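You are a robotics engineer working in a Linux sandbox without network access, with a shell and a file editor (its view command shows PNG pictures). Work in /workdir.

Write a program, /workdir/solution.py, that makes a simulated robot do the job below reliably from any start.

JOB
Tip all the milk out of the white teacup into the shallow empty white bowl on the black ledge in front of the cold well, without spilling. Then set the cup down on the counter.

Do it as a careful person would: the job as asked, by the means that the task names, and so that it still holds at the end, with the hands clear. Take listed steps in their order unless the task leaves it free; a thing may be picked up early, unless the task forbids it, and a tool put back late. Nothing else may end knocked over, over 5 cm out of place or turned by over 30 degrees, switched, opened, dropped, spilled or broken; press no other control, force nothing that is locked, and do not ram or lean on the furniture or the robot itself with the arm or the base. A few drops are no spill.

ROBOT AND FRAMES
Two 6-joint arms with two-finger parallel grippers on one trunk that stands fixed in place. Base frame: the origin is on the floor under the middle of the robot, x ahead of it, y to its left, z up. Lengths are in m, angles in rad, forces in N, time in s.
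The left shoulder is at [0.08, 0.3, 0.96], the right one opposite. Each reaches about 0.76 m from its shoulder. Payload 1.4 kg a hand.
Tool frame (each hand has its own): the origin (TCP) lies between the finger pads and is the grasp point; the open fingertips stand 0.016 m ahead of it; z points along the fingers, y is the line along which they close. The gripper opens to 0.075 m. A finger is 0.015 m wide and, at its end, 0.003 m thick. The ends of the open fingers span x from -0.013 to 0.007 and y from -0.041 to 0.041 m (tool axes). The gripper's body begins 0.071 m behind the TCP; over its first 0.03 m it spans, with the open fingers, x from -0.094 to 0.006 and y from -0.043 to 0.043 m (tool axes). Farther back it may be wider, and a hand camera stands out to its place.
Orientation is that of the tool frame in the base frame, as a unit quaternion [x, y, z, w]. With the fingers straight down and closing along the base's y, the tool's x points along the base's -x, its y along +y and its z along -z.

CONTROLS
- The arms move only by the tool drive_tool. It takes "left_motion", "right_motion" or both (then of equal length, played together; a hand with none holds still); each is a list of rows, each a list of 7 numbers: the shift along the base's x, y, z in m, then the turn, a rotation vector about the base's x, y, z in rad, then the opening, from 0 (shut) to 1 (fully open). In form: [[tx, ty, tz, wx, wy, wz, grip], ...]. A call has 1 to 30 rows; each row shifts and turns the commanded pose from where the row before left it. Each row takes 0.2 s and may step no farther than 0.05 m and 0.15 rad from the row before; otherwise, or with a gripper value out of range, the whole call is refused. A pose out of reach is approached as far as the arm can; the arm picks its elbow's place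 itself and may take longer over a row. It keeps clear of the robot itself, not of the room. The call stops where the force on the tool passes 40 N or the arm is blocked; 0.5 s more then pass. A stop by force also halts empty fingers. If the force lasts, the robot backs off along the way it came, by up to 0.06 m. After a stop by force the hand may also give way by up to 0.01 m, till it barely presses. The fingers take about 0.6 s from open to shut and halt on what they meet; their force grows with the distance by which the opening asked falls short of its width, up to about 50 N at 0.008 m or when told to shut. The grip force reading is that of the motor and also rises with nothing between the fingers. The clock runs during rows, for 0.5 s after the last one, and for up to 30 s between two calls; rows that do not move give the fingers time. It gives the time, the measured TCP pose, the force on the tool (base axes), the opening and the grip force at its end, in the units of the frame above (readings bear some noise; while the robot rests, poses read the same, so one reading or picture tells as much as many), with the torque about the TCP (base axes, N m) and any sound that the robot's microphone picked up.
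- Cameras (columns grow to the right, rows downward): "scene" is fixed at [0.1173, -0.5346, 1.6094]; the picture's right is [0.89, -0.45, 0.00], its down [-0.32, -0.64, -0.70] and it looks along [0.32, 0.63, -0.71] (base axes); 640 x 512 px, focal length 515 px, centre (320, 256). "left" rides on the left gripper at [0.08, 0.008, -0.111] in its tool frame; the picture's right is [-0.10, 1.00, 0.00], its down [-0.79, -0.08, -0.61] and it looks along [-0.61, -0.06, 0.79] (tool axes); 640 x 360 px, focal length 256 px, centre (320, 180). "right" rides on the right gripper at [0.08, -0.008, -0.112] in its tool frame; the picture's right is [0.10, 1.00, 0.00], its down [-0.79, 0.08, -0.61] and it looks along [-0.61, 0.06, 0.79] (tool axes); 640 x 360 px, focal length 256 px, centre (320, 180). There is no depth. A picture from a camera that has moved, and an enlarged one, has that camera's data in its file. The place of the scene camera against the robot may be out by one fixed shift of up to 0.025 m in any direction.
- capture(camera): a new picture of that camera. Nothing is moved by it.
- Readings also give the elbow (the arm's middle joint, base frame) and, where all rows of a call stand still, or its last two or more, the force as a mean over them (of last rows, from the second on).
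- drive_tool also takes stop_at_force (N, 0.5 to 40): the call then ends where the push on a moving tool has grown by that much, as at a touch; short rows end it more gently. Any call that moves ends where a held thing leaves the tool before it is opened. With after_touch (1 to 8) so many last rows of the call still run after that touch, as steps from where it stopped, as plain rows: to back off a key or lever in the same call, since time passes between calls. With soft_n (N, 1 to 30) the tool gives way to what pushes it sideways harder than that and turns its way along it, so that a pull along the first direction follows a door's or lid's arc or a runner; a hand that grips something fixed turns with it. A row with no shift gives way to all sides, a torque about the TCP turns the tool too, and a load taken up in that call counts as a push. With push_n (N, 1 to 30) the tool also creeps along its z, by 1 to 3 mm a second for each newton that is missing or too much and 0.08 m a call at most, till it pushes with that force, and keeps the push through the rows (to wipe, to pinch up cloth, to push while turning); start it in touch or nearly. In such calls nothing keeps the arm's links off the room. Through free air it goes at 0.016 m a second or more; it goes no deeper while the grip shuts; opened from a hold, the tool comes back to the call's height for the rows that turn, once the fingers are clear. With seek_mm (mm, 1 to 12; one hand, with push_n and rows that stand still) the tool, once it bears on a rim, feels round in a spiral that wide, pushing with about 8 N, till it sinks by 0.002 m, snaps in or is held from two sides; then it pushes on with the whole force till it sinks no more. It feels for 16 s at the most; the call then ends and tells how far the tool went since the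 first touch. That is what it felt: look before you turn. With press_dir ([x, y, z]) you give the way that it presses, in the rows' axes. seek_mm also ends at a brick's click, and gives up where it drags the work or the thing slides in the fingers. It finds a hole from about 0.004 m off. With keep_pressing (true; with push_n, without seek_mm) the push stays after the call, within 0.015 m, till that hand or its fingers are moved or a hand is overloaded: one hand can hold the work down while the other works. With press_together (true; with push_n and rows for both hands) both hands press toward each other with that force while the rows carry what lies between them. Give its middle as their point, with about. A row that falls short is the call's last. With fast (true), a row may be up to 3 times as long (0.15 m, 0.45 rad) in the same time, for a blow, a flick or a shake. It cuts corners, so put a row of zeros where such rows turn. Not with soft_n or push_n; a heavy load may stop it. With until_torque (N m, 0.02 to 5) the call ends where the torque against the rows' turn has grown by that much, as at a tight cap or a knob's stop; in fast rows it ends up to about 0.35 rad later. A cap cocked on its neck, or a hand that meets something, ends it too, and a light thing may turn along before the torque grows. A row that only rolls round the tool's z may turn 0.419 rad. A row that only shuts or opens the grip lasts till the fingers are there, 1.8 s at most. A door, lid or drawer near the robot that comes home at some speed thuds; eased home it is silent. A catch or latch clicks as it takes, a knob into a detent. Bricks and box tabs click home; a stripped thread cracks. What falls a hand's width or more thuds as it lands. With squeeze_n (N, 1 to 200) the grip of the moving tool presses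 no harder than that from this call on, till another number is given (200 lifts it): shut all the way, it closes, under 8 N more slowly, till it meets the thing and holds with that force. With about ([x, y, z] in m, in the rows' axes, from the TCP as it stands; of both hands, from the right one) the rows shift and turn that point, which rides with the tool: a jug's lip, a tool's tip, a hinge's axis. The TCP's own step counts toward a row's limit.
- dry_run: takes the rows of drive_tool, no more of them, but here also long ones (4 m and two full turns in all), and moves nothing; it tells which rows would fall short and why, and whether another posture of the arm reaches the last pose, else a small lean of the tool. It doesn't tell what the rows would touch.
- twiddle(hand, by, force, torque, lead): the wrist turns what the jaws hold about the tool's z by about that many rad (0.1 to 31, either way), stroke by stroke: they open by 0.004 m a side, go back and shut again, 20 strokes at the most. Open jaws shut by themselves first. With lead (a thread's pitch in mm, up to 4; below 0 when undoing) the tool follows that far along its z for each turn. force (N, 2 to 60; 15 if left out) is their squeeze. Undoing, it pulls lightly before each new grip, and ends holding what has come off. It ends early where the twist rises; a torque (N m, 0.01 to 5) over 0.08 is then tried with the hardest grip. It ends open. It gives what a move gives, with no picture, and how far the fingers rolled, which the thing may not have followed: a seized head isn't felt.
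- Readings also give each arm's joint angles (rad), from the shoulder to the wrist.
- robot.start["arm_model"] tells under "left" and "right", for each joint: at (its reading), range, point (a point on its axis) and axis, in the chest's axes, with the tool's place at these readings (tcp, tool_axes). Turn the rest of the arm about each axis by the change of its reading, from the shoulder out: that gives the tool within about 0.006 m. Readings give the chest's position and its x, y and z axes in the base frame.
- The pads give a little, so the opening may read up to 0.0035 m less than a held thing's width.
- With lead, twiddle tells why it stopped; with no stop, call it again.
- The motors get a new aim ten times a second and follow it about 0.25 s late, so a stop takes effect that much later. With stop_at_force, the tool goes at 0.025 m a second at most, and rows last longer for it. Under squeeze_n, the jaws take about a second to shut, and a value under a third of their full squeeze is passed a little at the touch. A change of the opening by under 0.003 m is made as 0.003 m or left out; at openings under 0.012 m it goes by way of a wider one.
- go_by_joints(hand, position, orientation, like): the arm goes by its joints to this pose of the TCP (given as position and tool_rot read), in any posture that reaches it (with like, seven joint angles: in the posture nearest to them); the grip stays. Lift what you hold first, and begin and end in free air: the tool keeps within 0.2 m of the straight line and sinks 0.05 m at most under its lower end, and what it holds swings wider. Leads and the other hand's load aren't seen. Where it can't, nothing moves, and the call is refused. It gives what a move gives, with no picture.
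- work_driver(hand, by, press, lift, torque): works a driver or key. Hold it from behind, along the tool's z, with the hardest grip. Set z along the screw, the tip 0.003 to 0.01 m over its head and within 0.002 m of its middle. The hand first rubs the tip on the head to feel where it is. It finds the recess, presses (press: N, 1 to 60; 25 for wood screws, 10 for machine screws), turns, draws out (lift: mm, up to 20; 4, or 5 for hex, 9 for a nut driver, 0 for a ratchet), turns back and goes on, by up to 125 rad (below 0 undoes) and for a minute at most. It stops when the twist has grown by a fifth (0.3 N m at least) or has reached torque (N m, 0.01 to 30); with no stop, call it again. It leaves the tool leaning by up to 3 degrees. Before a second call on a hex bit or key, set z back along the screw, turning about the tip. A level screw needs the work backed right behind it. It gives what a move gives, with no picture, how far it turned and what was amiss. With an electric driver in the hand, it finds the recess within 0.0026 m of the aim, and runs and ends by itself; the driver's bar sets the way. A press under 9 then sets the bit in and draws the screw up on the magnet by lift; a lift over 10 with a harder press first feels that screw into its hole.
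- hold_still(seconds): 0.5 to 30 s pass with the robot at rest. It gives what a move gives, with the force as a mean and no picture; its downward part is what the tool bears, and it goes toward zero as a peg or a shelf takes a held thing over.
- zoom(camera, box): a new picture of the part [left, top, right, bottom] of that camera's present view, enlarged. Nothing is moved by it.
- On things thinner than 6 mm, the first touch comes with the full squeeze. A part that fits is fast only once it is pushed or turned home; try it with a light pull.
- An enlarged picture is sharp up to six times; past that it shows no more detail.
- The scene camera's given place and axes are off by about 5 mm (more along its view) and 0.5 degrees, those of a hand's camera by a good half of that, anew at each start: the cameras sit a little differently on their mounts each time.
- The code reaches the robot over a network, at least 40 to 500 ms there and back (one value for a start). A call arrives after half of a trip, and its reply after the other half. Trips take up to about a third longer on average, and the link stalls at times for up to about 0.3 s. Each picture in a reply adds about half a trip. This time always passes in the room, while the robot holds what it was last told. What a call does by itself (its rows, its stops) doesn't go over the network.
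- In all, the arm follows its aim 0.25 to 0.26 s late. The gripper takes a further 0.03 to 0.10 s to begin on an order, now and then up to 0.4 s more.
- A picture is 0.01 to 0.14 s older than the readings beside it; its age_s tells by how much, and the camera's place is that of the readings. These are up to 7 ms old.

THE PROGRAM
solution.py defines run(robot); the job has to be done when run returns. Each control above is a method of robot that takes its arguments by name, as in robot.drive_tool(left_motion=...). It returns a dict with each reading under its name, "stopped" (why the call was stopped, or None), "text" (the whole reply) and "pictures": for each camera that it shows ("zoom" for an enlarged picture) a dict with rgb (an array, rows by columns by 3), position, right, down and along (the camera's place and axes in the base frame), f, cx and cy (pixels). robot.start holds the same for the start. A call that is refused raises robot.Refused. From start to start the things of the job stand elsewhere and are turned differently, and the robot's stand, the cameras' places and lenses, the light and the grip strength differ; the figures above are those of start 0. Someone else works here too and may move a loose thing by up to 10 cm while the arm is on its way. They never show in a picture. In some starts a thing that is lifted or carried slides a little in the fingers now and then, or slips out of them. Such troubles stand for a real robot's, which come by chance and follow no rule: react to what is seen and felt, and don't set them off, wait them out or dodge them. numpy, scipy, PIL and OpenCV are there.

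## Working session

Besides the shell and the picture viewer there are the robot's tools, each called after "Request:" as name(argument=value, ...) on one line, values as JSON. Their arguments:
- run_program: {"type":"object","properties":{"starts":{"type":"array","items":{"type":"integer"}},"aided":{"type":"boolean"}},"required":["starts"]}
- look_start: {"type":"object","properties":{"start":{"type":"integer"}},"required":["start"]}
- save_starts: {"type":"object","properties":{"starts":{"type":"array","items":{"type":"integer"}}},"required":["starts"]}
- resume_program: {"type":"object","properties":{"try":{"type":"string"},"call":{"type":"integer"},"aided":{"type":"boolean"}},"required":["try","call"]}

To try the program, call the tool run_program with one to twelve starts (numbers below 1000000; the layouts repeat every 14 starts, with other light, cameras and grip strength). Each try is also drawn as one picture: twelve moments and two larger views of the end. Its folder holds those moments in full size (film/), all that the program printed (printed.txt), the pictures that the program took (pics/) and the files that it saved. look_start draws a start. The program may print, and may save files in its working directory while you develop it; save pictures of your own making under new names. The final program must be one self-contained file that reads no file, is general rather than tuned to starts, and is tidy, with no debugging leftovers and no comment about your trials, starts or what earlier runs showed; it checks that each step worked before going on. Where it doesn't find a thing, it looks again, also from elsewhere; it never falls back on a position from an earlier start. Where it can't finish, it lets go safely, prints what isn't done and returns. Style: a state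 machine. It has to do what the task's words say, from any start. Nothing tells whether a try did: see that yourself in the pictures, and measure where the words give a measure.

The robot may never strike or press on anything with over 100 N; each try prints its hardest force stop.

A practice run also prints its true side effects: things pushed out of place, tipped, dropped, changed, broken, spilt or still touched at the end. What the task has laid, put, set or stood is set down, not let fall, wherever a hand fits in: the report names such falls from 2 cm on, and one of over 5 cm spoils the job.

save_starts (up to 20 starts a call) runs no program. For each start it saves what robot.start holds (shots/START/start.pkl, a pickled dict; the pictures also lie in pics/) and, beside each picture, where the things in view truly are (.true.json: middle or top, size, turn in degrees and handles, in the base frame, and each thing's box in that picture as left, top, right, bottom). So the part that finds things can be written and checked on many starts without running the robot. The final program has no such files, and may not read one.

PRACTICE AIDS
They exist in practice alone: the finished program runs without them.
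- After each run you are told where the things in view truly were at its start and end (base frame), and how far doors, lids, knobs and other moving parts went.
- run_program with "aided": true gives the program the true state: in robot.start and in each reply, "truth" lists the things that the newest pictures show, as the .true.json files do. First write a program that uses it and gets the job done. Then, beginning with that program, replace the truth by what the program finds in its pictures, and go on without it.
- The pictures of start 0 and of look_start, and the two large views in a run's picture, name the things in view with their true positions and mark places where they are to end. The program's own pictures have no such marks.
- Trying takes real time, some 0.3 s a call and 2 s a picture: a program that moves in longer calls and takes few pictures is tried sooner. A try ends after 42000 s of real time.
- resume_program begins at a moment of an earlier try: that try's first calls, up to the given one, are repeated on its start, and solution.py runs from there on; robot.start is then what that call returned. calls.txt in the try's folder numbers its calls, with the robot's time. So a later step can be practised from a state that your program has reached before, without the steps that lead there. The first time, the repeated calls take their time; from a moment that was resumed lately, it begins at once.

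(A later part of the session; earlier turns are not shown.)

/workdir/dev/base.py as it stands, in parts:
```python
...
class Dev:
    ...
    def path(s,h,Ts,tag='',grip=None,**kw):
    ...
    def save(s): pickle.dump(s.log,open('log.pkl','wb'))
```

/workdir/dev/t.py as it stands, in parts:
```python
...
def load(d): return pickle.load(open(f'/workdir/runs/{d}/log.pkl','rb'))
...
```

Request:
run_program(starts=[54,55,56,57,58,59,60])

```text
start 54: the program ran to its end; ended at 101 s after 62 calls; force stops 0; side effects: none; picture: runs/018_start54/film.png
truly, at the start (base frame, m): teacup middle [0.522, -0.191, 0.927], turned 85.0 degrees; spare bowl middle [0.515, 0.027, 0.921], turned 142.0 degrees; cooling switch middle [0.448, 0.282, 0.789], turned to 10.0 degrees (shut -10.0, open 10.0); fridge thermostat middle [0.373, -0.319, 0.786], turned to -25.0 degrees (shut -75.0, open 75.0); canopy light switch middle [0.457, 0.356, 0.789], turned to 10.0 degrees (shut -10.0, open 10.0); fridge switch middle [0.39, -0.235, 0.789], turned to 10.0 degrees (shut -10.0, open 10.0); cold well thermostat middle [0.431, 0.198, 0.786], turned to -25.0 degrees (shut -75.0, open 75.0); side plate middle [0.623, 0.664, 0.906], turned -114.0 degrees; side plate middle [0.624, 0.665, 0.912], turned -100.0 degrees; side plate middle [0.624, 0.665, 0.918], turned -94.0 degrees; side plate middle [0.623, 0.664, 0.925], turned -95.0 degrees; side plate middle [0.623, 0.665, 0.931], turned -106.0 degrees; side plate middle [0.623, 0.664, 0.937], turned -101.0 degrees; serving fork middle [0.777, 0.125, 0.78], turned -113.0 degrees; foil lid middle [0.723, -0.213, 0.824], its own corners [[0.695, -0.214, 0.825], [0.729, -0.242, 0.832], [0.752, -0.212, 0.822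], [0.717, -0.186, 0.816]], 100% lying open; cream cheese portion middle [0.723, -0.215, 0.816], turned -37.0 degrees
truly, at the end (base frame, m): teacup middle [0.522, -0.192, 0.927], turned 82.0 degrees; spare bowl middle [0.515, 0.027, 0.921], turned 142.0 degrees; foil lid middle [0.723, -0.213, 0.824], its own corners [[0.695, -0.214, 0.825], [0.729, -0.242, 0.832], [0.752, -0.212, 0.822], [0.717, -0.186, 0.816]], 100% lying open; cream cheese portion middle [0.723, -0.215, 0.816], turned -37.0 degrees; side plate middle [0.623, 0.664, 0.937], turned -101.0 degrees
truly, parts that move: cooling switch turns from -10 (shut) to 10 (open) degrees: 10 at the start, 10 to 10 on the way, 10 at the end; fridge thermostat turns from -75 (shut) to 75 (open) degrees: -25 at the start, -25 to -25 on the way, -25 at the end; canopy light switch turns from -10 (shut) to 10 (open) degrees: 10 at the start, 10 to 10 on the way, 10 at the end; fridge switch turns from -10 (shut) to 10 (open) degrees: 10 at the start, 10 to 10 on the way, 10 at the end; cold well thermostat turns from -75 (shut) to 75 (open) degrees: -25 at the start, -25 to -25 on the way, -25 at the end
Done: the milk is in the bowl, the cup is set down.

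start 55: the program ran to its end; ended at 123 s after 67 calls; force stops 0; side effects: none; picture: runs/018_start55/film.png
truly, at the start (base frame, m): teacup middle [0.611, -0.084, 0.937], turned 2.0 degrees; spare bowl middle [0.596, 0.11, 0.931], turned -168.0 degrees; fridge thermostat middle [0.444, -0.226, 0.796], turned to -25.0 degrees (shut -75.0, open 75.0); cold well thermostat middle [0.425, 0.293, 0.796], turned to -25.0 degrees (shut -75.0, open 75.0); cooling switch middle [0.43, 0.379, 0.799], turned to 10.0 degrees (shut -10.0, open 10.0); fridge switch middle [0.448, -0.141, 0.799], turned to 10.0 degrees (shut -10.0, open 10.0); canopy light switch middle [0.427, 0.453, 0.799], turned to 10.0 degrees (shut -10.0, open 10.0); foil lid middle [0.775, -0.07, 0.834], its own corners [[0.747, -0.075, 0.836], [0.785, -0.098, 0.843], [0.803, -0.065, 0.832], [0.765, -0.044, 0.826]], 100% lying open
truly, at the end (base frame, m): teacup middle [0.611, -0.085, 0.937], turned -4.0 degrees; spare bowl middle [0.596, 0.11, 0.931], turned -168.0 degrees; cold well thermostat middle [0.425, 0.293, 0.796], turned to -25.0 degrees (shut -75.0, open 75.0); cooling switch middle [0.43, 0.379, 0.799], turned to 10.0 degrees (shut -10.0, open 10.0); fridge thermostat middle [0.444, -0.226, 0.796], turned to -25.0 degrees (shut -75.0, open 75.0); fridge switch middle [0.448, -0.141, 0.799], turned to 10.0 degrees (shut -10.0, open 10.0)
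truly, parts that move: fridge thermostat turns from -75 (shut) to 75 (open) degrees: -25 at the start, -25 to -25 on the way, -25 at the end; cold well thermostat turns from -75 (shut) to 75 (open) degrees: -25 at the start, -25 to -25 on the way, -25 at the end; cooling switch turns from -10 (shut) to 10 (open) degrees: 10 at the start, 10 to 10 on the way, 10 at the end; fridge switch turns from -10 (shut) to 10 (open) degrees: 10 at the start, 10 to 10 on the way, 10 at the end; canopy light switch turns from -10 (shut) to 10 (open) degrees: 10 at the start, 10 to 10 on the way, 10 at the end
Done: the milk is in the bowl, the cup is set down.

start 56: the program ran to its end; ended at 95 s after 66 calls; force stops 0; side effects: none; picture: runs/018_start56/film.png
truly, at the start (base frame, m): teacup middle [0.522, -0.066, 0.931], turned 11.0 degrees; spare bowl middle [0.482, 0.103, 0.925], turned 119.0 degrees; cold well thermostat middle [0.355, 0.309, 0.79], turned to -25.0 degrees (shut -75.0, open 75.0); cooling switch middle [0.36, 0.394, 0.793], turned to 10.0 degrees (shut -10.0, open 10.0); fridge thermostat middle [0.37, -0.211, 0.79], turned to -25.0 degrees (shut -75.0, open 75.0); canopy light switch middle [0.358, 0.469, 0.793], turned to 10.0 degrees (shut -10.0, open 10.0); fridge switch middle [0.375, -0.126, 0.793], turned to 10.0 degrees (shut -10.0, open 10.0)
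truly, at the end (base frame, m): teacup middle [0.522, -0.065, 0.931], turned 6.0 degrees; spare bowl middle [0.482, 0.103, 0.925], turned 119.0 degrees
truly, parts that move: cold well thermostat turns from -75 (shut) to 75 (open) degrees: -25 at the start, -25 to -25 on the way, -25 at the end; cooling switch turns from -10 (shut) to 10 (open) degrees: 10 at the start, 10 to 10 on the way, 10 at the end; fridge thermostat turns from -75 (shut) to 75 (open) degrees: -25 at the start, -25 to -25 on the way, -25 at the end; canopy light switch turns from -10 (shut) to 10 (open) degrees: 10 at the start, 10 to 10 on the way, 10 at the end; fridge switch turns from -10 (shut) to 10 (open) degrees: 10 at the start, 10 to 10 on the way, 10 at the end
Done: the milk is in the bowl, the cup is set down.

start 57: the program ran to its end; ended at 101 s after 71 calls; force stops 0; side effects: none; picture: runs/018_start57/film.png
truly, at the start (base frame, m): teacup middle [0.581, -0.033, 0.922], turned -15.0 degrees; spare bowl middle [0.533, 0.131, 0.916], turned 19.0 degrees; fridge thermostat middle [0.461, -0.215, 0.781], turned to -25.0 degrees (shut -75.0, open 75.0); cold well thermostat middle [0.426, 0.304, 0.781], turned to -25.0 degrees (shut -75.0, open 75.0); cooling switch middle [0.427, 0.389, 0.783], turned to 10.0 degrees (shut -10.0, open 10.0); fridge switch middle [0.463, -0.13, 0.783], turned to 10.0 degrees (shut -10.0, open 10.0); canopy light switch middle [0.422, 0.464, 0.783], turned to 10.0 degrees (shut -10.0, open 10.0)
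truly, at the end (base frame, m): teacup middle [0.578, -0.03, 0.922], turned -15.0 degrees; spare bowl middle [0.533, 0.131, 0.916], turned 19.0 degrees; cold well thermostat middle [0.426, 0.304, 0.781], turned to -25.0 degrees (shut -75.0, open 75.0); fridge thermostat middle [0.461, -0.215, 0.781], turned to -25.0 degrees (shut -75.0, open 75.0); cooling switch middle [0.427, 0.389, 0.783], turned to 10.0 degrees (shut -10.0, open 10.0); canopy light switch middle [0.422, 0.464, 0.783], turned to 10.0 degrees (shut -10.0, open 10.0); fridge switch middle [0.463, -0.13, 0.783], turned to 10.0 degrees (shut -10.0, open 10.0)
truly, parts that move: fridge thermostat turns from -75 (shut) to 75 (open) degrees: -25 at the start, -25 to -25 on the way, -25 at the end; cold well thermostat turns from -75 (shut) to 75 (open) degrees: -25 at the start, -25 to -25 on the way, -25 at the end; cooling switch turns from -10 (shut) to 10 (open) degrees: 10 at the start, 10 to 10 on the way, 10 at the end; fridge switch turns from -10 (shut) to 10 (open) degrees: 10 at the start, 10 to 10 on the way, 10 at the end; canopy light switch turns from -10 (shut) to 10 (open) degrees: 10 at the start, 10 to 10 on the way, 10 at the end
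Done: the milk is in the bowl, the cup is set down.

start 58: the program ran to its end; ended at 100 s after 68 calls; force stops 0; side effects: none; picture: runs/018_start58/film.png
truly, at the start (base frame, m): teacup middle [0.573, -0.124, 0.922], turned 164.0 degrees; spare bowl middle [0.548, 0.049, 0.916], turned -127.0 degrees; fridge thermostat middle [0.395, -0.297, 0.781], turned to -25.0 degrees (shut -75.0, open 75.0); cooling switch middle [0.41, 0.308, 0.784], turned to 10.0 degrees (shut -10.0, open 10.0); cold well thermostat middle [0.401, 0.223, 0.781], turned to -25.0 degrees (shut -75.0, open 75.0)
truly, at the end (base frame, m): teacup middle [0.578, -0.121, 0.922], turned 159.0 degrees; spare bowl middle [0.548, 0.049, 0.916], turned -127.0 degrees; fridge thermostat middle [0.395, -0.297, 0.781], turned to -25.0 degrees (shut -75.0, open 75.0); fridge switch middle [0.403, -0.212, 0.784], turned to 10.0 degrees (shut -10.0, open 10.0)
truly, parts that move: fridge thermostat turns from -75 (shut) to 75 (open) degrees: -25 at the start, -25 to -25 on the way, -25 at the end; cooling switch turns from -10 (shut) to 10 (open) degrees: 10 at the start, 10 to 10 on the way, 10 at the end; cold well thermostat turns from -75 (shut) to 75 (open) degrees: -25 at the start, -25 to -25 on the way, -25 at the end; fridge switch turns from -10 (shut) to 10 (open) degrees: 10 at the start, 10 to 10 on the way, 10 at the end; canopy light switch turns from -10 (shut) to 10 (open) degrees: 10 at the start, 10 to 10 on the way, 10 at the end
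Done: the milk is in the bowl, the cup is set down.

start 59: the program ran to its end; ended at 98 s after 61 calls; force stops 0; side effects: none; picture: runs/018_start59/film.png
truly, at the start (base frame, m): teacup middle [0.597, -0.128, 0.941], turned 168.0 degrees; spare bowl middle [0.577, 0.079, 0.934], turned -165.0 degrees; cold well thermostat middle [0.463, 0.251, 0.8], turned to -25.0 degrees (shut -75.0, open 75.0); cooling switch middle [0.48, 0.335, 0.802], turned to 10.0 degrees (shut -10.0, open 10.0); fridge thermostat middle [0.407, -0.266, 0.8], turned to -25.0 degrees (shut -75.0, open 75.0); canopy light switch middle [0.488, 0.409, 0.802], turned to 10.0 degrees (shut -10.0, open 10.0); serving fork middle [0.809, 0.18, 0.793], turned -113.0 degrees
truly, at the end (base frame, m): teacup middle [0.595, -0.13, 0.941], turned 167.0 degrees; spare bowl middle [0.577, 0.079, 0.934], turned -165.0 degrees; fridge thermostat middle [0.407, -0.266, 0.8], turned to -25.0 degrees (shut -75.0, open 75.0); fridge switch middle [0.424, -0.182, 0.802], turned to 10.0 degrees (shut -10.0, open 10.0)
truly, parts that move: cold well thermostat turns from -75 (shut) to 75 (open) degrees: -25 at the start, -25 to -25 on the way, -25 at the end; cooling switch turns from -10 (shut) to 10 (open) degrees: 10 at the start, 10 to 10 on the way, 10 at the end; fridge thermostat turns from -75 (shut) to 75 (open) degrees: -25 at the start, -25 to -25 on the way, -25 at the end; canopy light switch turns from -10 (shut) to 10 (open) degrees: 10 at the start, 10 to 10 on the way, 10 at the end; fridge switch turns from -10 (shut) to 10 (open) degrees: 10 at the start, 10 to 10 on the way, 10 at the end
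Done: the milk is in the bowl, the cup is set down.

start 60: the program ran to its end; ended at 86 s after 62 calls; force stops 0; side effects: none; picture: runs/018_start60/film.png
truly, at the start (base frame, m): teacup middle [0.511, -0.155, 0.923], turned 179.0 degrees; spare bowl middle [0.496, -0.004, 0.917], turned -110.0 degrees; fridge thermostat middle [0.387, -0.307, 0.782], turned to -25.0 degrees (shut -75.0, open 75.0); cooling switch middle [0.405, 0.297, 0.785], turned to 10.0 degrees (shut -10.0, open 10.0); fridge switch middle [0.395, -0.223, 0.785], turned to 10.0 degrees (shut -10.0, open 10.0); canopy light switch middle [0.406, 0.372, 0.785], turned to 10.0 degrees (shut -10.0, open 10.0); cold well thermostat middle [0.396, 0.212, 0.782], turned to -25.0 degrees (shut -75.0, open 75.0); foil lid middle [0.725, -0.169, 0.819], its own corners [[0.697, -0.173, 0.821], [0.734, -0.198, 0.828], [0.754, -0.166, 0.818], [0.717, -0.143, 0.812]], 100% lying open
truly, at the end (base frame, m): teacup middle [0.513, -0.156, 0.923], turned 180.0 degrees; spare bowl middle [0.496, -0.004, 0.917], turned -110.0 degrees; cooling switch middle [0.405, 0.297, 0.785], turned to 10.0 degrees (shut -10.0, open 10.0); fridge thermostat middle [0.387, -0.307, 0.782], turned to -25.0 degrees (shut -75.0, open 75.0); canopy light switch middle [0.406, 0.372, 0.785], turned to 10.0 degrees (shut -10.0, open 10.0); fridge switch middle [0.395, -0.223, 0.785], turned to 10.0 degrees (shut -10.0, open 10.0); cold well thermostat middle [0.396, 0.212, 0.782], turned to -25.0 degrees (shut -75.0, open 75.0); foil lid middle [0.725, -0.169, 0.819], its own corners [[0.697, -0.173, 0.821], [0.734, -0.198, 0.828], [0.754, -0.166, 0.818], [0.717, -0.143, 0.812]],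 100% lying open; side plate middle [0.543, 0.695, 0.933], turned -96.0 degrees
truly, parts that move: fridge thermostat turns from -75 (shut) to 75 (open) degrees: -25 at the start, -25 to -25 on the way, -25 at the end; cooling switch turns from -10 (shut) to 10 (open) degrees: 10 at the start, 10 to 10 on the way, 10 at the end; fridge switch turns from -10 (shut) to 10 (open) degrees: 10 at the start, 10 to 10 on the way, 10 at the end; canopy light switch turns from -10 (shut) to 10 (open) degrees: 10 at the start, 10 to 10 on the way, 10 at the end; cold well thermostat turns from -75 (shut) to 75 (open) degrees: -25 at the start, -25 to -25 on the way, -25 at the end
Done: the milk is in the bowl, the cup is set down.
```

```bash
cd /workdir; cat > dev/ends.py <<'E'
import sys,glob,os,numpy as np,cv2
from PIL import Image
tiles=[]
for d in sys.argv[1:]:
    ps=sorted(glob.glob(d+'/pics/*.png'))
    for p in (ps[-2],ps[-1]):
        im=np.array(Image.open(p).convert('RGB'))[::-1,::-1]
        im=((im/255.)**0.7*255).astype(np.uint8)
        im=cv2.resize(im,(480,270)).copy()
        cv2.putText(im,d.split('_')[-1]+' '+os.path.basename(p),(3,14),0,0.5,(255,255,0),1)
        tiles.append(im)
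while len(tiles)%4: tiles.append(tiles[0]*0)
Image.fromarray(np.vstack([np.hstack(tiles[i:i+4]) for i in range(0,len(tiles),4)])).save('/tmp/e.png')
E
python3 dev/ends.py runs/018*
```

```text
(no output)
```

View /tmp/e.png

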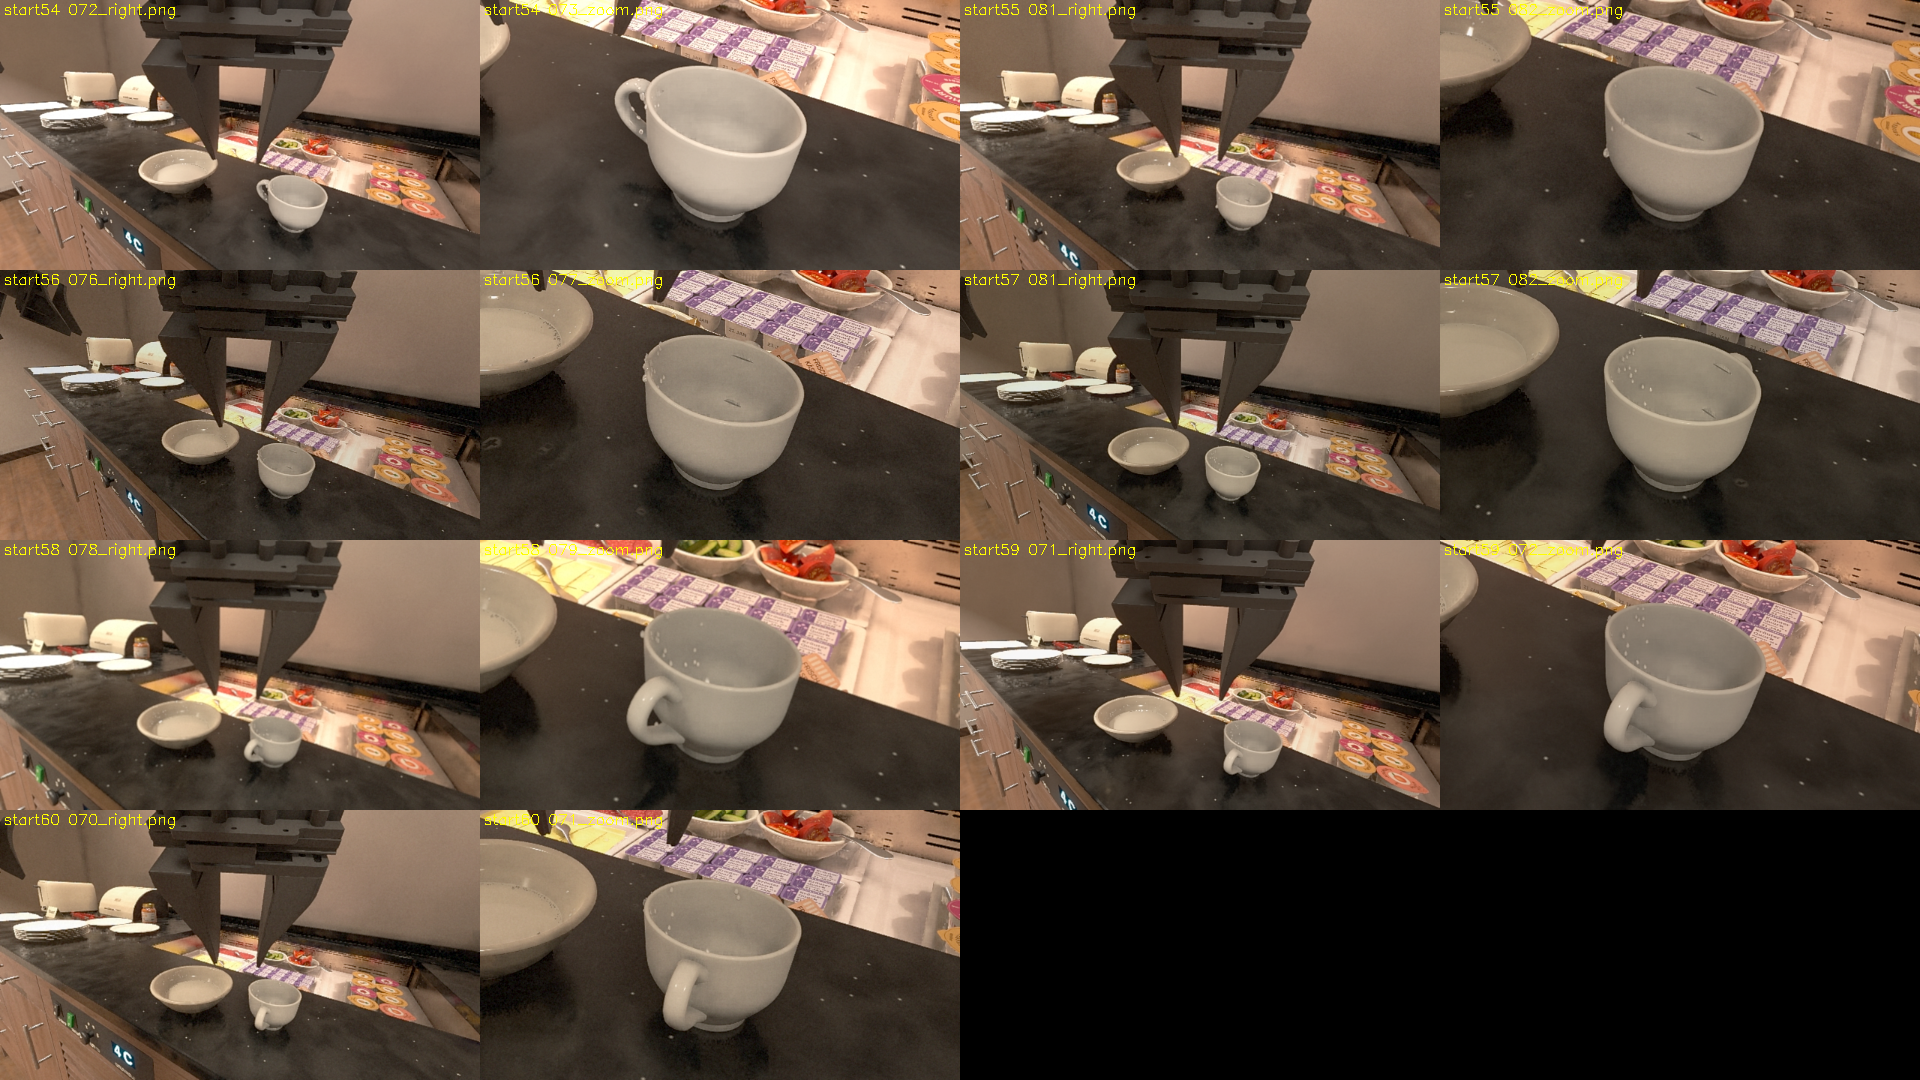

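View /workdir/runs/018_start55/film.png

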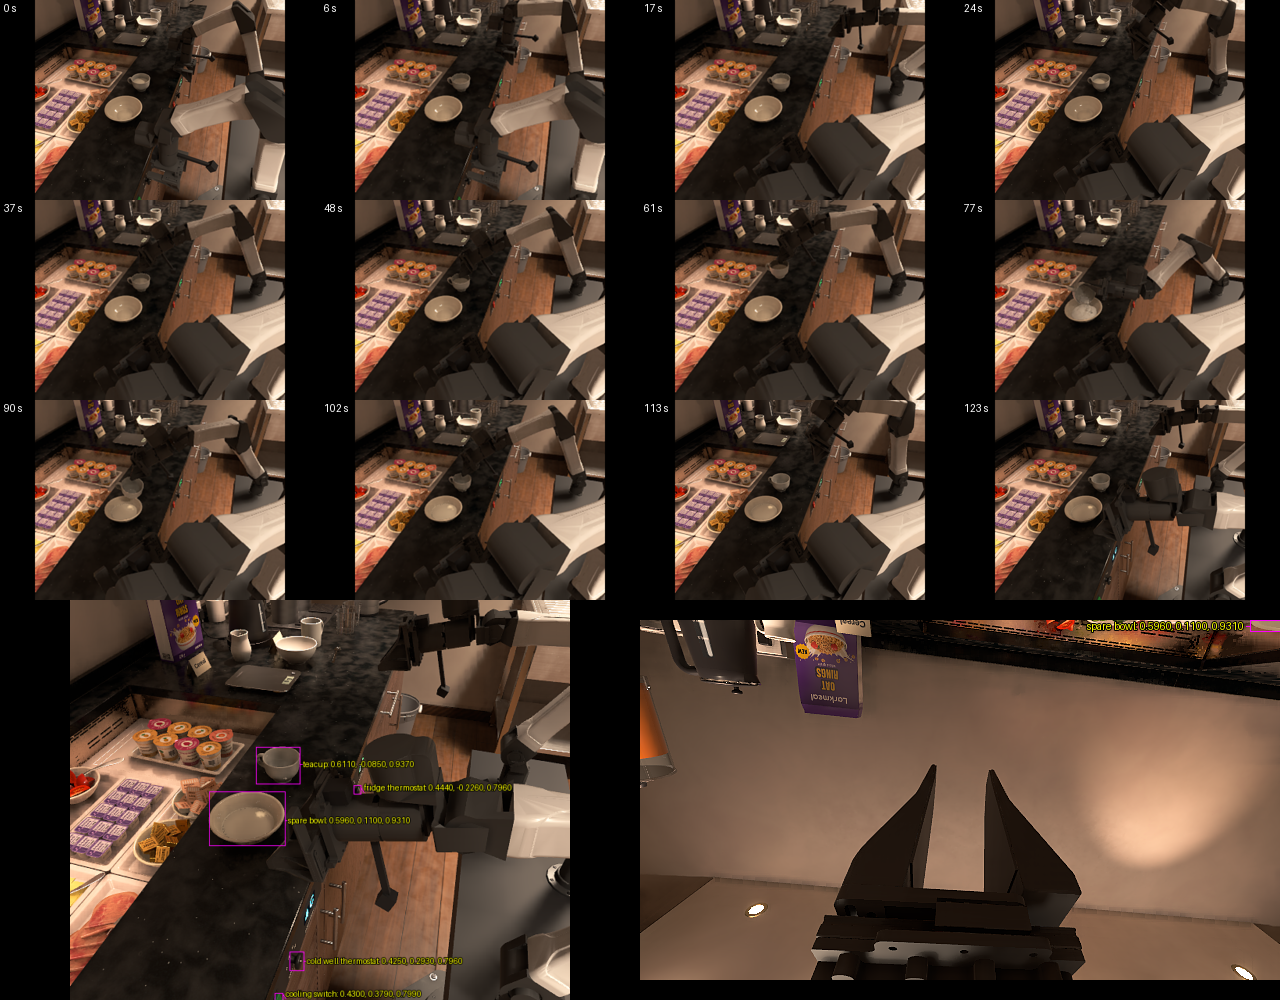

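Request:
run_program(starts=[61,62,63,64,65,66,67])

```text
start 61: the program ran to its end; ended at 93 s after 61 calls; force stops 0; side effects: none; picture: runs/019_start61/film.png
truly, at the start (base frame, m): teacup middle [0.556, -0.091, 0.924], turned 139.0 degrees; spare bowl middle [0.533, 0.109, 0.918], turned 19.0 degrees; cooling switch middle [0.345, 0.346, 0.785], turned to 10.0 degrees (shut -10.0, open 10.0); cold well thermostat middle [0.347, 0.26, 0.783], turned to -25.0 degrees (shut -75.0, open 75.0); fridge thermostat middle [0.405, -0.256, 0.783], turned to -25.0 degrees (shut -75.0, open 75.0); canopy light switch middle [0.336, 0.42, 0.785], turned to 10.0 degrees (shut -10.0, open 10.0); fridge switch middle [0.403, -0.171, 0.785], turned to 10.0 degrees (shut -10.0, open 10.0); serving fork middle [0.7, 0.266, 0.776], turned -100.0 degrees; ham platter middle [0.728, 0.377, 0.765], turned -84.0 degrees; butter portion middle [0.71, 0.132, 0.793], turned 91.0 degrees
truly, at the end (base frame, m): teacup middle [0.555, -0.089, 0.924], turned 141.0 degrees; spare bowl middle [0.533, 0.109, 0.918], turned 19.0 degrees; fridge thermostat middle [0.405, -0.256, 0.783], turned to -25.0 degrees (shut -75.0, open 75.0); cooling switch middle [0.345, 0.346, 0.785], turned to 10.0 degrees (shut -10.0, open 10.0); cold well thermostat middle [0.347, 0.26, 0.783], turned to -25.0 degrees (shut -75.0, open 75.0); fridge switch middle [0.403, -0.171, 0.785], turned to 10.0 degrees (shut -10.0, open 10.0); canopy light switch middle [0.336, 0.42, 0.785], turned to 10.0 degrees (shut -10.0, open 10.0); serving fork middle [0.7, 0.266, 0.776], turned -100.0 degrees
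truly, parts that move: cooling switch turns from -10 (shut) to 10 (open) degrees: 10 at the start, 10 to 10 on the way, 10 at the end; cold well thermostat turns from -75 (shut) to 75 (open) degrees: -25 at the start, -25 to -25 on the way, -25 at the end; fridge thermostat turns from -75 (shut) to 75 (open) degrees: -25 at the start, -25 to -25 on the way, -25 at the end; canopy light switch turns from -10 (shut) to 10 (open) degrees: 10 at the start, 10 to 10 on the way, 10 at the end; fridge switch turns from -10 (shut) to 10 (open) degrees: 10 at the start, 10 to 10 on the way, 10 at the end
Done: the milk is in the bowl, the cup is set down.

start 62: the program ran to its end; ended at 98 s after 59 calls; force stops 0; side effects: none; picture: runs/019_start62/film.png
truly, at the start (base frame, m): teacup middle [0.47, -0.205, 0.936], turned 173.0 degrees; spare bowl middle [0.541, -0.052, 0.93], turned 123.0 degrees; cooling switch middle [0.412, 0.256, 0.798], turned to 10.0 degrees (shut -10.0, open 10.0); canopy light switch middle [0.421, 0.33, 0.798], turned to 10.0 degrees (shut -10.0, open 10.0); fridge thermostat middle [0.331, -0.344, 0.795], turned to -25.0 degrees (shut -75.0, open 75.0); cold well thermostat middle [0.394, 0.172, 0.795], turned to -25.0 degrees (shut -75.0, open 75.0); fridge switch middle [0.349, -0.26, 0.798], turned to 10.0 degrees (shut -10.0, open 10.0)
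truly, at the end (base frame, m): teacup middle [0.472, -0.206, 0.936], turned 167.0 degrees; spare bowl middle [0.541, -0.052, 0.93], turned 123.0 degrees; canopy light switch middle [0.421, 0.33, 0.798], turned to 10.0 degrees (shut -10.0, open 10.0); cooling switch middle [0.412, 0.256, 0.798], turned to 10.0 degrees (shut -10.0, open 10.0); fridge switch middle [0.349, -0.26, 0.798], turned to 10.0 degrees (shut -10.0, open 10.0); fridge thermostat middle [0.331, -0.344, 0.795], turned to -25.0 degrees (shut -75.0, open 75.0); cold well thermostat middle [0.394, 0.172, 0.795], turned to -25.0 degrees (shut -75.0, open 75.0); foil lid middle [0.682, -0.242, 0.833], its own corners [[0.654, -0.242, 0.834], [0.688, -0.271, 0.842], [0.711, -0.241, 0.831], [0.677, -0.214, 0.825]], 100% lying open; foil lid middle [0.712, -0.242, 0.833], its own corners [[0.7, -0.256, 0.855], [0.728, -0.221, 0.85], [0.725, -0.229, 0.811], [0.697, -0.262, 0.818]], 21% lying open; side plate middle [0.59, 0.637, 0.946], turned -102.0 degrees; foil lid middle [0.707, -0.202, 0.837], its own corners [[0.683, -0.2, 0.821], [0.696, -0.218, 0.861], [0.732, -0.204, 0.852], [0.717, -0.186, 0.814]], 64% lying open; side plate middle [0.59, 0.637, 0.94], turned -107.0 degrees; cream cheese portion middle [0.718, -0.247, 0.833], turned 50.0 degrees; cream cheese portion middle [0.709, -0.208, 0.832], turned -50.0 degrees; side plate middle [0.59, 0.637, 0.934], turned -95.0 degrees; foil lid middle [0.73, -0.267, 0.827], its own corners [[0.71, -0.25, 0.814], [0.71, -0.287, 0.84], [0.749, -0.284, 0.839], [0.748, -0.248, 0.814]], 98% lying open
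truly, parts that move: cooling switch turns from -10 (shut) to 10 (open) degrees: 10 at the start, 10 to 10 on the way, 10 at the end; canopy light switch turns from -10 (shut) to 10 (open) degrees: 10 at the start, 10 to 10 on the way, 10 at the end; fridge thermostat turns from -75 (shut) to 75 (open) degrees: -25 at the start, -25 to -25 on the way, -25 at the end; cold well thermostat turns from -75 (shut) to 75 (open) degrees: -25 at the start, -25 to -25 on the way, -25 at the end; fridge switch turns from -10 (shut) to 10 (open) degrees: 10 at the start, 10 to 10 on the way, 10 at the end
Done: the milk is in the bowl, the cup is set down.

start 63: the program ran to its end; ended at 99 s after 67 calls; force stops 0; side effects: none; picture: runs/019_start63/film.png
truly, at the start (base frame, m): teacup middle [0.56, -0.025, 0.931], turned -37.0 degrees; spare bowl middle [0.527, 0.16, 0.925], turned -170.0 degrees; cold well thermostat middle [0.411, 0.315, 0.79], turned to -25.0 degrees (shut -75.0, open 75.0); cooling switch middle [0.415, 0.4, 0.793], turned to 10.0 degrees (shut -10.0, open 10.0); fridge thermostat middle [0.431, -0.205, 0.79], turned to -25.0 degrees (shut -75.0, open 75.0); canopy light switch middle [0.413, 0.475, 0.793], turned to 10.0 degrees (shut -10.0, open 10.0); fridge switch middle [0.435, -0.119, 0.793], turned to 10.0 degrees (shut -10.0, open 10.0)
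truly, at the end (base frame, m): teacup middle [0.558, -0.026, 0.931], turned -37.0 degrees; spare bowl middle [0.527, 0.16, 0.925], turned -170.0 degrees; cold well thermostat middle [0.411, 0.315, 0.79], turned to -25.0 degrees (shut -75.0, open 75.0); fridge thermostat middle [0.431, -0.205, 0.79], turned to -25.0 degrees (shut -75.0, open 75.0); cooling switch middle [0.415, 0.4, 0.793], turned to 10.0 degrees (shut -10.0, open 10.0); fridge switch middle [0.435, -0.119, 0.793], turned to 10.0 degrees (shut -10.0, open 10.0); canopy light switch middle [0.413, 0.475, 0.793], turned to 10.0 degrees (shut -10.0, open 10.0)
truly, parts that move: cold well thermostat turns from -75 (shut) to 75 (open) degrees: -25 at the start, -25 to -25 on the way, -25 at the end; cooling switch turns from -10 (shut) to 10 (open) degrees: 10 at the start, 10 to 10 on the way, 10 at the end; fridge thermostat turns from -75 (shut) to 75 (open) degrees: -25 at the start, -25 to -25 on the way, -25 at the end; canopy light switch turns from -10 (shut) to 10 (open) degrees: 10 at the start, 10 to 10 on the way, 10 at the end; fridge switch turns from -10 (shut) to 10 (open) degrees: 10 at the start, 10 to 10 on the way, 10 at the end
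Done: the milk is in the bowl, the cup is set down.

start 64: the program ran to its end; ended at 134 s after 99 calls; force stops 0; side effects: teacup tipped; spilled 74 ml or g; something was spilt; picture: runs/019_start64/film.png
truly, at the start (base frame, m): teacup middle [0.588, -0.083, 0.929], turned 3.0 degrees; spare bowl middle [0.56, 0.084, 0.923], turned 135.0 degrees; cold well thermostat middle [0.382, 0.275, 0.788], turned to -25.0 degrees (shut -75.0, open 75.0); fridge thermostat middle [0.374, -0.245, 0.788], turned to -25.0 degrees (shut -75.0, open 75.0); cooling switch middle [0.39, 0.36, 0.791], turned to 10.0 degrees (shut -10.0, open 10.0); fridge switch middle [0.383, -0.16, 0.791], turned to 10.0 degrees (shut -10.0, open 10.0); canopy light switch middle [0.391, 0.435, 0.791], turned to 10.0 degrees (shut -10.0, open 10.0); serving fork middle [0.733, 0.236, 0.782], turned -107.0 degrees
truly, at the end (base frame, m): teacup middle [0.634, -0.099, 0.927], turned 11.0 degrees; spare bowl middle [0.56, 0.084, 0.923], turned 135.0 degrees; cold well thermostat middle [0.382, 0.275, 0.788], turned to -25.0 degrees (shut -75.0, open 75.0); cooling switch middle [0.39, 0.36, 0.791], turned to 10.0 degrees (shut -10.0, open 10.0); fridge thermostat middle [0.374, -0.245, 0.788], turned to -25.0 degrees (shut -75.0, open 75.0); fridge switch middle [0.383, -0.16, 0.791], turned to 10.0 degrees (shut -10.0, open 10.0)
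truly, parts that move: cold well thermostat turns from -75 (shut) to 75 (open) degrees: -25 at the start, -25 to -25 on the way, -25 at the end; fridge thermostat turns from -75 (shut) to 75 (open) degrees: -25 at the start, -25 to -25 on the way, -25 at the end; cooling switch turns from -10 (shut) to 10 (open) degrees: 10 at the start, 10 to 10 on the way, 10 at the end; fridge switch turns from -10 (shut) to 10 (open) degrees: 10 at the start, 10 to 10 on the way, 10 at the end; canopy light switch turns from -10 (shut) to 10 (open) degrees: 10 at the start, 10 to 10 on the way, 10 at the end
Setback in lift: the cup has slid toward the tips of the fingers.
Setback in lift: the right arm was stopped (stopped in row 11 (right hand): the held thing left the tool; the commanded pose is now the measured one).
Cup and bowl are not seen standing side by side.
No upright cup is to be seen from anywhere.
Not done: the milk is not all in the bowl and the cup is not seen standing on the counter.

start 65: the program ran to its end; ended at 100 s after 63 calls; force stops 0; side effects: none; picture: runs/019_start65/film.png
truly, at the start (base frame, m): teacup middle [0.459, -0.131, 0.924], turned 149.0 degrees; spare bowl middle [0.434, 0.056, 0.918], turned 107.0 degrees; fridge thermostat middle [0.349, -0.304, 0.783], turned to -25.0 degrees (shut -75.0, open 75.0); cooling switch middle [0.369, 0.301, 0.785], turned to 10.0 degrees (shut -10.0, open 10.0); fridge switch middle [0.358, -0.219, 0.785], turned to 10.0 degrees (shut -10.0, open 10.0); canopy light switch middle [0.371, 0.376, 0.785], turned to 10.0 degrees (shut -10.0, open 10.0); cold well thermostat middle [0.36, 0.216, 0.783], turned to -25.0 degrees (shut -75.0, open 75.0); serving fork middle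 [0.711, 0.175, 0.776], turned -108.0 degrees
truly, at the end (base frame, m): teacup middle [0.46, -0.132, 0.924], turned 150.0 degrees; spare bowl middle [0.434, 0.056, 0.918], turned 107.0 degrees
truly, parts that move: fridge thermostat turns from -75 (shut) to 75 (open) degrees: -25 at the start, -25 to -25 on the way, -25 at the end; cooling switch turns from -10 (shut) to 10 (open) degrees: 10 at the start, 10 to 10 on the way, 10 at the end; fridge switch turns from -10 (shut) to 10 (open) degrees: 10 at the start, 10 to 10 on the way, 10 at the end; canopy light switch turns from -10 (shut) to 10 (open) degrees: 10 at the start, 10 to 10 on the way, 10 at the end; cold well thermostat turns from -75 (shut) to 75 (open) degrees: -25 at the start, -25 to -25 on the way, -25 at the end
Done: the milk is in the bowl, the cup is set down.

start 66: the program ran to its end; ended at 222 s after 139 calls; force stops 0; side effects: spilled 12 ml or g; something was spilt; picture: runs/019_start66/film.png
truly, at the start (base frame, m): teacup middle [0.596, -0.066, 0.923], turned 78.0 degrees; spare bowl middle [0.636, 0.107, 0.917], turned 104.0 degrees; fridge thermostat middle [0.443, -0.256, 0.782], turned to -25.0 degrees (shut -75.0, open 75.0); cold well thermostat middle [0.427, 0.264, 0.782], turned to -25.0 degrees (shut -75.0, open 75.0); cooling switch middle [0.432, 0.349, 0.785], turned to 10.0 degrees (shut -10.0, open 10.0); fridge switch middle [0.448, -0.17, 0.785], turned to 10.0 degrees (shut -10.0, open 10.0); foil lid middle [0.775, -0.101, 0.82], its own corners [[0.746, -0.106, 0.822], [0.785, -0.129, 0.829], [0.803, -0.096, 0.818], [0.765, -0.075, 0.812]], 100% lying open
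truly, at the end (base frame, m): teacup middle [0.622, -0.115, 0.923], turned 74.0 degrees; spare bowl middle [0.636, 0.107, 0.917], turned 104.0 degrees; fridge thermostat middle [0.443, -0.256, 0.782], turned to -25.0 degrees (shut -75.0, open 75.0); fridge switch middle [0.448, -0.17, 0.785], turned to 10.0 degrees (shut -10.0, open 10.0)
truly, parts that move: fridge thermostat turns from -75 (shut) to 75 (open) degrees: -25 at the start, -25 to -25 on the way, -25 at the end; cold well thermostat turns from -75 (shut) to 75 (open) degrees: -25 at the start, -25 to -25 on the way, -25 at the end; cooling switch turns from -10 (shut) to 10 (open) degrees: 10 at the start, 10 to 10 on the way, 10 at the end; fridge switch turns from -10 (shut) to 10 (open) degrees: 10 at the start, 10 to 10 on the way, 10 at the end; canopy light switch turns from -10 (shut) to 10 (open) degrees: 10 at the start, 10 to 10 on the way, 10 at the end
Setback in lift: the right arm was stopped (stopped in row 7 (right hand): the held thing left the tool; the commanded pose is now the measured one).
Setback in carry: the bowl is out of this arm's reach.
Setback in lift: the right arm was stopped (stopped in row 8 (right hand): the held thing left the tool; the commanded pose is now the measured one).
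Done: the milk is in the bowl, the cup is set down.

start 67: the program ran to its end; ended at 120 s after 64 calls; force stops 0; side effects: none; picture: runs/019_start67/film.png
truly, at the start (base frame, m): teacup middle [0.51, -0.208, 0.932], turned -84.0 degrees; spare bowl middle [0.477, -0.013, 0.926], turned -66.0 degrees; fridge thermostat middle [0.358, -0.327, 0.792], turned to -25.0 degrees (shut -75.0, open 75.0); fridge switch middle [0.373, -0.243, 0.794], turned to 10.0 degrees (shut -10.0, open 10.0); cooling switch middle [0.425, 0.274, 0.794], turned to 10.0 degrees (shut -10.0, open 10.0); canopy light switch middle [0.432, 0.349, 0.794], turned to 10.0 degrees (shut -10.0, open 10.0); foil lid middle [0.736, -0.217, 0.83], its own corners [[0.724, -0.231, 0.852], [0.752, -0.196, 0.846], [0.749, -0.203, 0.808], [0.722, -0.237, 0.814]], 21% lying open; foil lid middle [0.73, -0.177, 0.833], its own corners [[0.706, -0.175, 0.818], [0.72, -0.193, 0.857], [0.755, -0.178, 0.848], [0.74, -0.161, 0.811]], 64% lying open
truly, at the end (base frame, m): teacup middle [0.508, -0.209, 0.932], turned -82.0 degrees; spare bowl middle [0.477, -0.013, 0.926], turned -66.0 degrees; fridge switch middle [0.373, -0.243, 0.794], turned to 10.0 degrees (shut -10.0, open 10.0); fridge thermostat middle [0.358, -0.327, 0.792], turned to -25.0 degrees (shut -75.0, open 75.0); cooling switch middle [0.425, 0.274, 0.794], turned to 10.0 degrees (shut -10.0, open 10.0); canopy light switch middle [0.432, 0.349, 0.794], turned to 10.0 degrees (shut -10.0, open 10.0); cold well thermostat middle [0.409, 0.19, 0.792], turned to -25.0 degrees (shut -75.0, open 75.0); foil lid middle [0.736, -0.217, 0.83], its own corners [[0.724, -0.231, 0.852], [0.752, -0.196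, 0.846], [0.749, -0.203, 0.808], [0.722, -0.237, 0.814]], 21% lying open; foil lid middle [0.73, -0.177, 0.833], its own corners [[0.706, -0.175, 0.818], [0.72, -0.193, 0.857], [0.755, -0.178, 0.848], [0.74, -0.161, 0.811]], 64% lying open; foil lid middle [0.754, -0.241, 0.823], its own corners [[0.735, -0.225, 0.81], [0.735, -0.262, 0.837], [0.774, -0.258, 0.835], [0.772, -0.223, 0.81]], 98% lying open; foil lid middle [0.732, -0.147, 0.827], its own corners [[0.714, -0.126, 0.82], [0.715, -0.171, 0.818], [0.751, -0.168, 0.834], [0.748, -0.124, 0.836]], 100% lying open
truly, parts that move: fridge thermostat turns from -75 (shut) to 75 (open) degrees: -25 at the start, -25 to -25 on the way, -25 at the end; fridge switch turns from -10 (shut) to 10 (open) degrees: 10 at the start, 10 to 10 on the way, 10 at the end; cooling switch turns from -10 (shut) to 10 (open) degrees: 10 at the start, 10 to 10 on the way, 10 at the end; canopy light switch turns from -10 (shut) to 10 (open) degrees: 10 at the start, 10 to 10 on the way, 10 at the end; cold well thermostat turns from -75 (shut) to 75 (open) degrees: -25 at the start, -25 to -25 on the way, -25 at the end
Done: the milk is in the bowl, the cup is set down.
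```

```bash
cd /workdir; for s in 64 66; do echo $s; awk '{printf "%s:%s:%s ", $1,$2,substr($4,1,2)}' runs/019_start$s/calls.txt; echo; ls runs/019_start$s/pics/*right.png | xargs -n1 basename | tr '\n' ' '; echo; done; cat > dev/rights.py <<'E'
import sys,glob,os,numpy as np,cv2,json
from PIL import Image
tiles=[]
d=sys.argv[1]
for p in sorted(glob.glob(d+'/pics/*right.png')):
    j=json.load(open(p[:-3]+'json'))
    pos=j.get('position')
    if pos[2]>1.06 or pos[0]<0.3: continue
    im=np.array(Image.open(p).convert('RGB'))[::-1,::-1]
    im=((im/255.)**0.7*255).astype(np.uint8)[40:340,100:480].copy()
    cv2.putText(im,os.path.basename(p)[:3]+' '+str(np.round(pos,3)),(3,14),0,0.5,(255,255,0),1)
    tiles.append(im)
while len(tiles)%5: tiles.append(tiles[0]*0)
Image.fromarray(np.vstack([np.hstack(tiles[i:i+5]) for i in range(0,len(tiles),5)])).save(sys.argv[2])
E
python3 dev/rights.py runs/019_start64 /tmp/a.png; python3 dev/rights.py runs/019_start66 /tmp/b.png
```

```text
64
1:0.1:ca 2:4.7:dr 3:8.2:dr 4:10.1:dr 5:13.4:dr 6:14.6:dr 7:14.7:zo 8:17.4:dr 9:17.5:ca 10:17.7:zo 11:18.7:ca 12:18.9:zo 13:19.9:ca 14:21.5:zo 15:23.8:dr 16:23.9:ca 17:24.2:zo 18:26.4:dr 19:26.5:ca 20:26.8:zo 21:29.0:dr 22:30.2:dr 23:31.5:dr 24:31.6:ca 25:32.8:dr 26:34.2:dr 27:34.3:ca 28:36.8:dr 29:36.9:ca 30:37.2:zo 31:38.6:dr 32:40.0:dr 33:41.5:dr 34:42.9:dr 35:44.1:dr 36:46.7:dr 37:48.8:dr 38:48.9:ca 39:49.0:zo 40:50.0:ca 41:50.2:zo 42:51.2:ca 43:52.7:zo 44:55.1:dr 45:55.2:ca 46:55.5:zo 47:57.7:dr 48:57.8:ca 49:58.1:zo 50:60.3:dr 51:61.5:dr 52:62.7:dr 53:62.8:ca 54:64.0:dr 55:65.4:dr 56:65.5:ca 57:68.0:dr 58:68.1:ca 59:71.5:dr 60:72.7:dr 61:74.5:dr 62:76.5:dr 63:76.7:ca 64:76.8:zo 65:77.9:ca 66:78.1:zo 67:79.0:ca 68:82.2:dr 69:82.3:ca 70:82.5:zo 71:83.5:ca 72:83.6:zo 73:84.5:ca 74:88.0:dr 75:88.2:ca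 76:88.3:zo 77:89.4:ca 78:89.6:zo 79:90.6:ca 80:92.2:ca 81:97.9:dr 82:99.7:dr 83:99.8:ca 84:103.7:dr 85:103.9:ca 86:107.2:dr 87:107.3:ca 88:110.0:dr 89:110.1:ca 90:114.5:dr 91:116.7:dr 92:116.8:ca 93:120.2:dr 94:120.3:ca 95:123.5:dr 96:123.6:ca 97:128.2:dr 98:130.9:dr 99:133.5:dr 
000_right.png 015_right.png 019_right.png 022_right.png 028_right.png 032_right.png 034_right.png 049_right.png 053_right.png 056_right.png 062_right.png 066_right.png 068_right.png 079_right.png 085_right.png 091_right.png 098_right.png 101_right.png 103_right.png 
66
1:0.2:ca 2:5.0:dr 3:8.7:dr 4:11.0:dr 5:14.5:dr 6:16.0:dr 7:16.5:zo 8:19.6:dr 9:20.0:ca 10:20.6:zo 11:22.0:ca 12:22.6:zo 13:23.9:ca 14:26.0:zo 15:29.0:dr 16:29.4:ca 17:30.1:zo 18:33.0:dr 19:33.4:ca 20:34.1:zo 21:36.8:dr 22:38.3:dr 23:39.8:dr 24:40.2:ca 25:41.8:dr 26:43.5:dr 27:43.9:ca 28:46.8:dr 29:47.2:ca 30:50.1:dr 31:51.6:dr 32:53.9:dr 33:56.2:dr 34:56.7:ca 35:57.3:zo 36:58.7:ca 37:59.4:zo 38:60.7:ca 39:62.8:zo 40:65.6:dr 41:66.0:ca 42:66.7:zo 43:69.5:dr 44:69.9:ca 45:70.6:zo 46:73.0:dr 47:73.4:ca 48:75.0:dr 49:76.7:dr 50:77.1:ca 51:80.0:dr 52:80.4:ca 53:83.8:dr 54:84.2:ca 55:85.0:zo 56:85.7:zo 57:88.1:dr 58:89.8:dr 59:91.5:dr 60:93.2:dr 61:94.8:dr 62:97.7:dr 63:100.0:dr 64:100.4:ca 65:101.0:zo 66:102.2:ca 67:102.8:zo 68:104.0:ca 69:105.7:zo 70:108.5:dr 71:108.9:ca 72:109.6:zo 73:112.4:dr 74:112.8:ca 75:113.5:zo 76:116.2:dr 77:116.6:ca 78:118.2:dr 79:119.9:dr 80:120.3:ca 81:123.2:dr 82:123.6:ca 83:126.9:dr 84:128.4:dr 85:130.5:dr 86:132.8:dr 87:133.2:ca 88:133.8:zo 89:135.2:ca 90:135.9:zo 91:137.3:ca 92:139.3:zo 93:142.3:dr 94:142.7:ca 95:143.4:zo 96:146.2:dr 97:146.6:ca 98:147.3:zo 99:149.7:dr 100:150.1:ca 101:151.8:dr 102:153.5:dr 103:153.9:ca 104:156.7:dr 105:157.1:ca 106:160.6:dr 107:161.0:ca 108:161.8:zo 109:165.4:dr 110:165.8:zo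 111:166.5:ca 112:169.3:dr 113:169.7:ca 114:170.5:zo 115:176.9:dr 116:177.3:ca 117:181.1:dr 118:184.0:ho 119:184.4:ca 120:189.2:dr 121:189.7:zo 122:193.7:dr 123:194.1:ca 124:194.9:zo 125:197.5:dr 126:199.2:dr 127:200.9:dr 128:202.7:dr 129:204.2:dr 130:207.3:dr 131:209.6:dr 132:210.0:ca 133:210.6:zo 134:212.0:ca 135:212.6:zo 136:214.0:ca 137:215.8:zo 138:219.0:dr 139:221.5:dr 
000_right.png 016_right.png 020_right.png 023_right.png 030_right.png 033_right.png 036_right.png 046_right.png 050_right.png 053_right.png 057_right.png 061_right.png 063_right.png 066_right.png 082_right.png 086_right.png 089_right.png 093_right.png 096_right.png 099_right.png 109_right.png 112_right.png 116_right.png 119_right.png 123_right.png 125_right.png 128_right.png 132_right.png 135_right.png 138_right.png 142_right.png 147_right.png 161_right.png 
```

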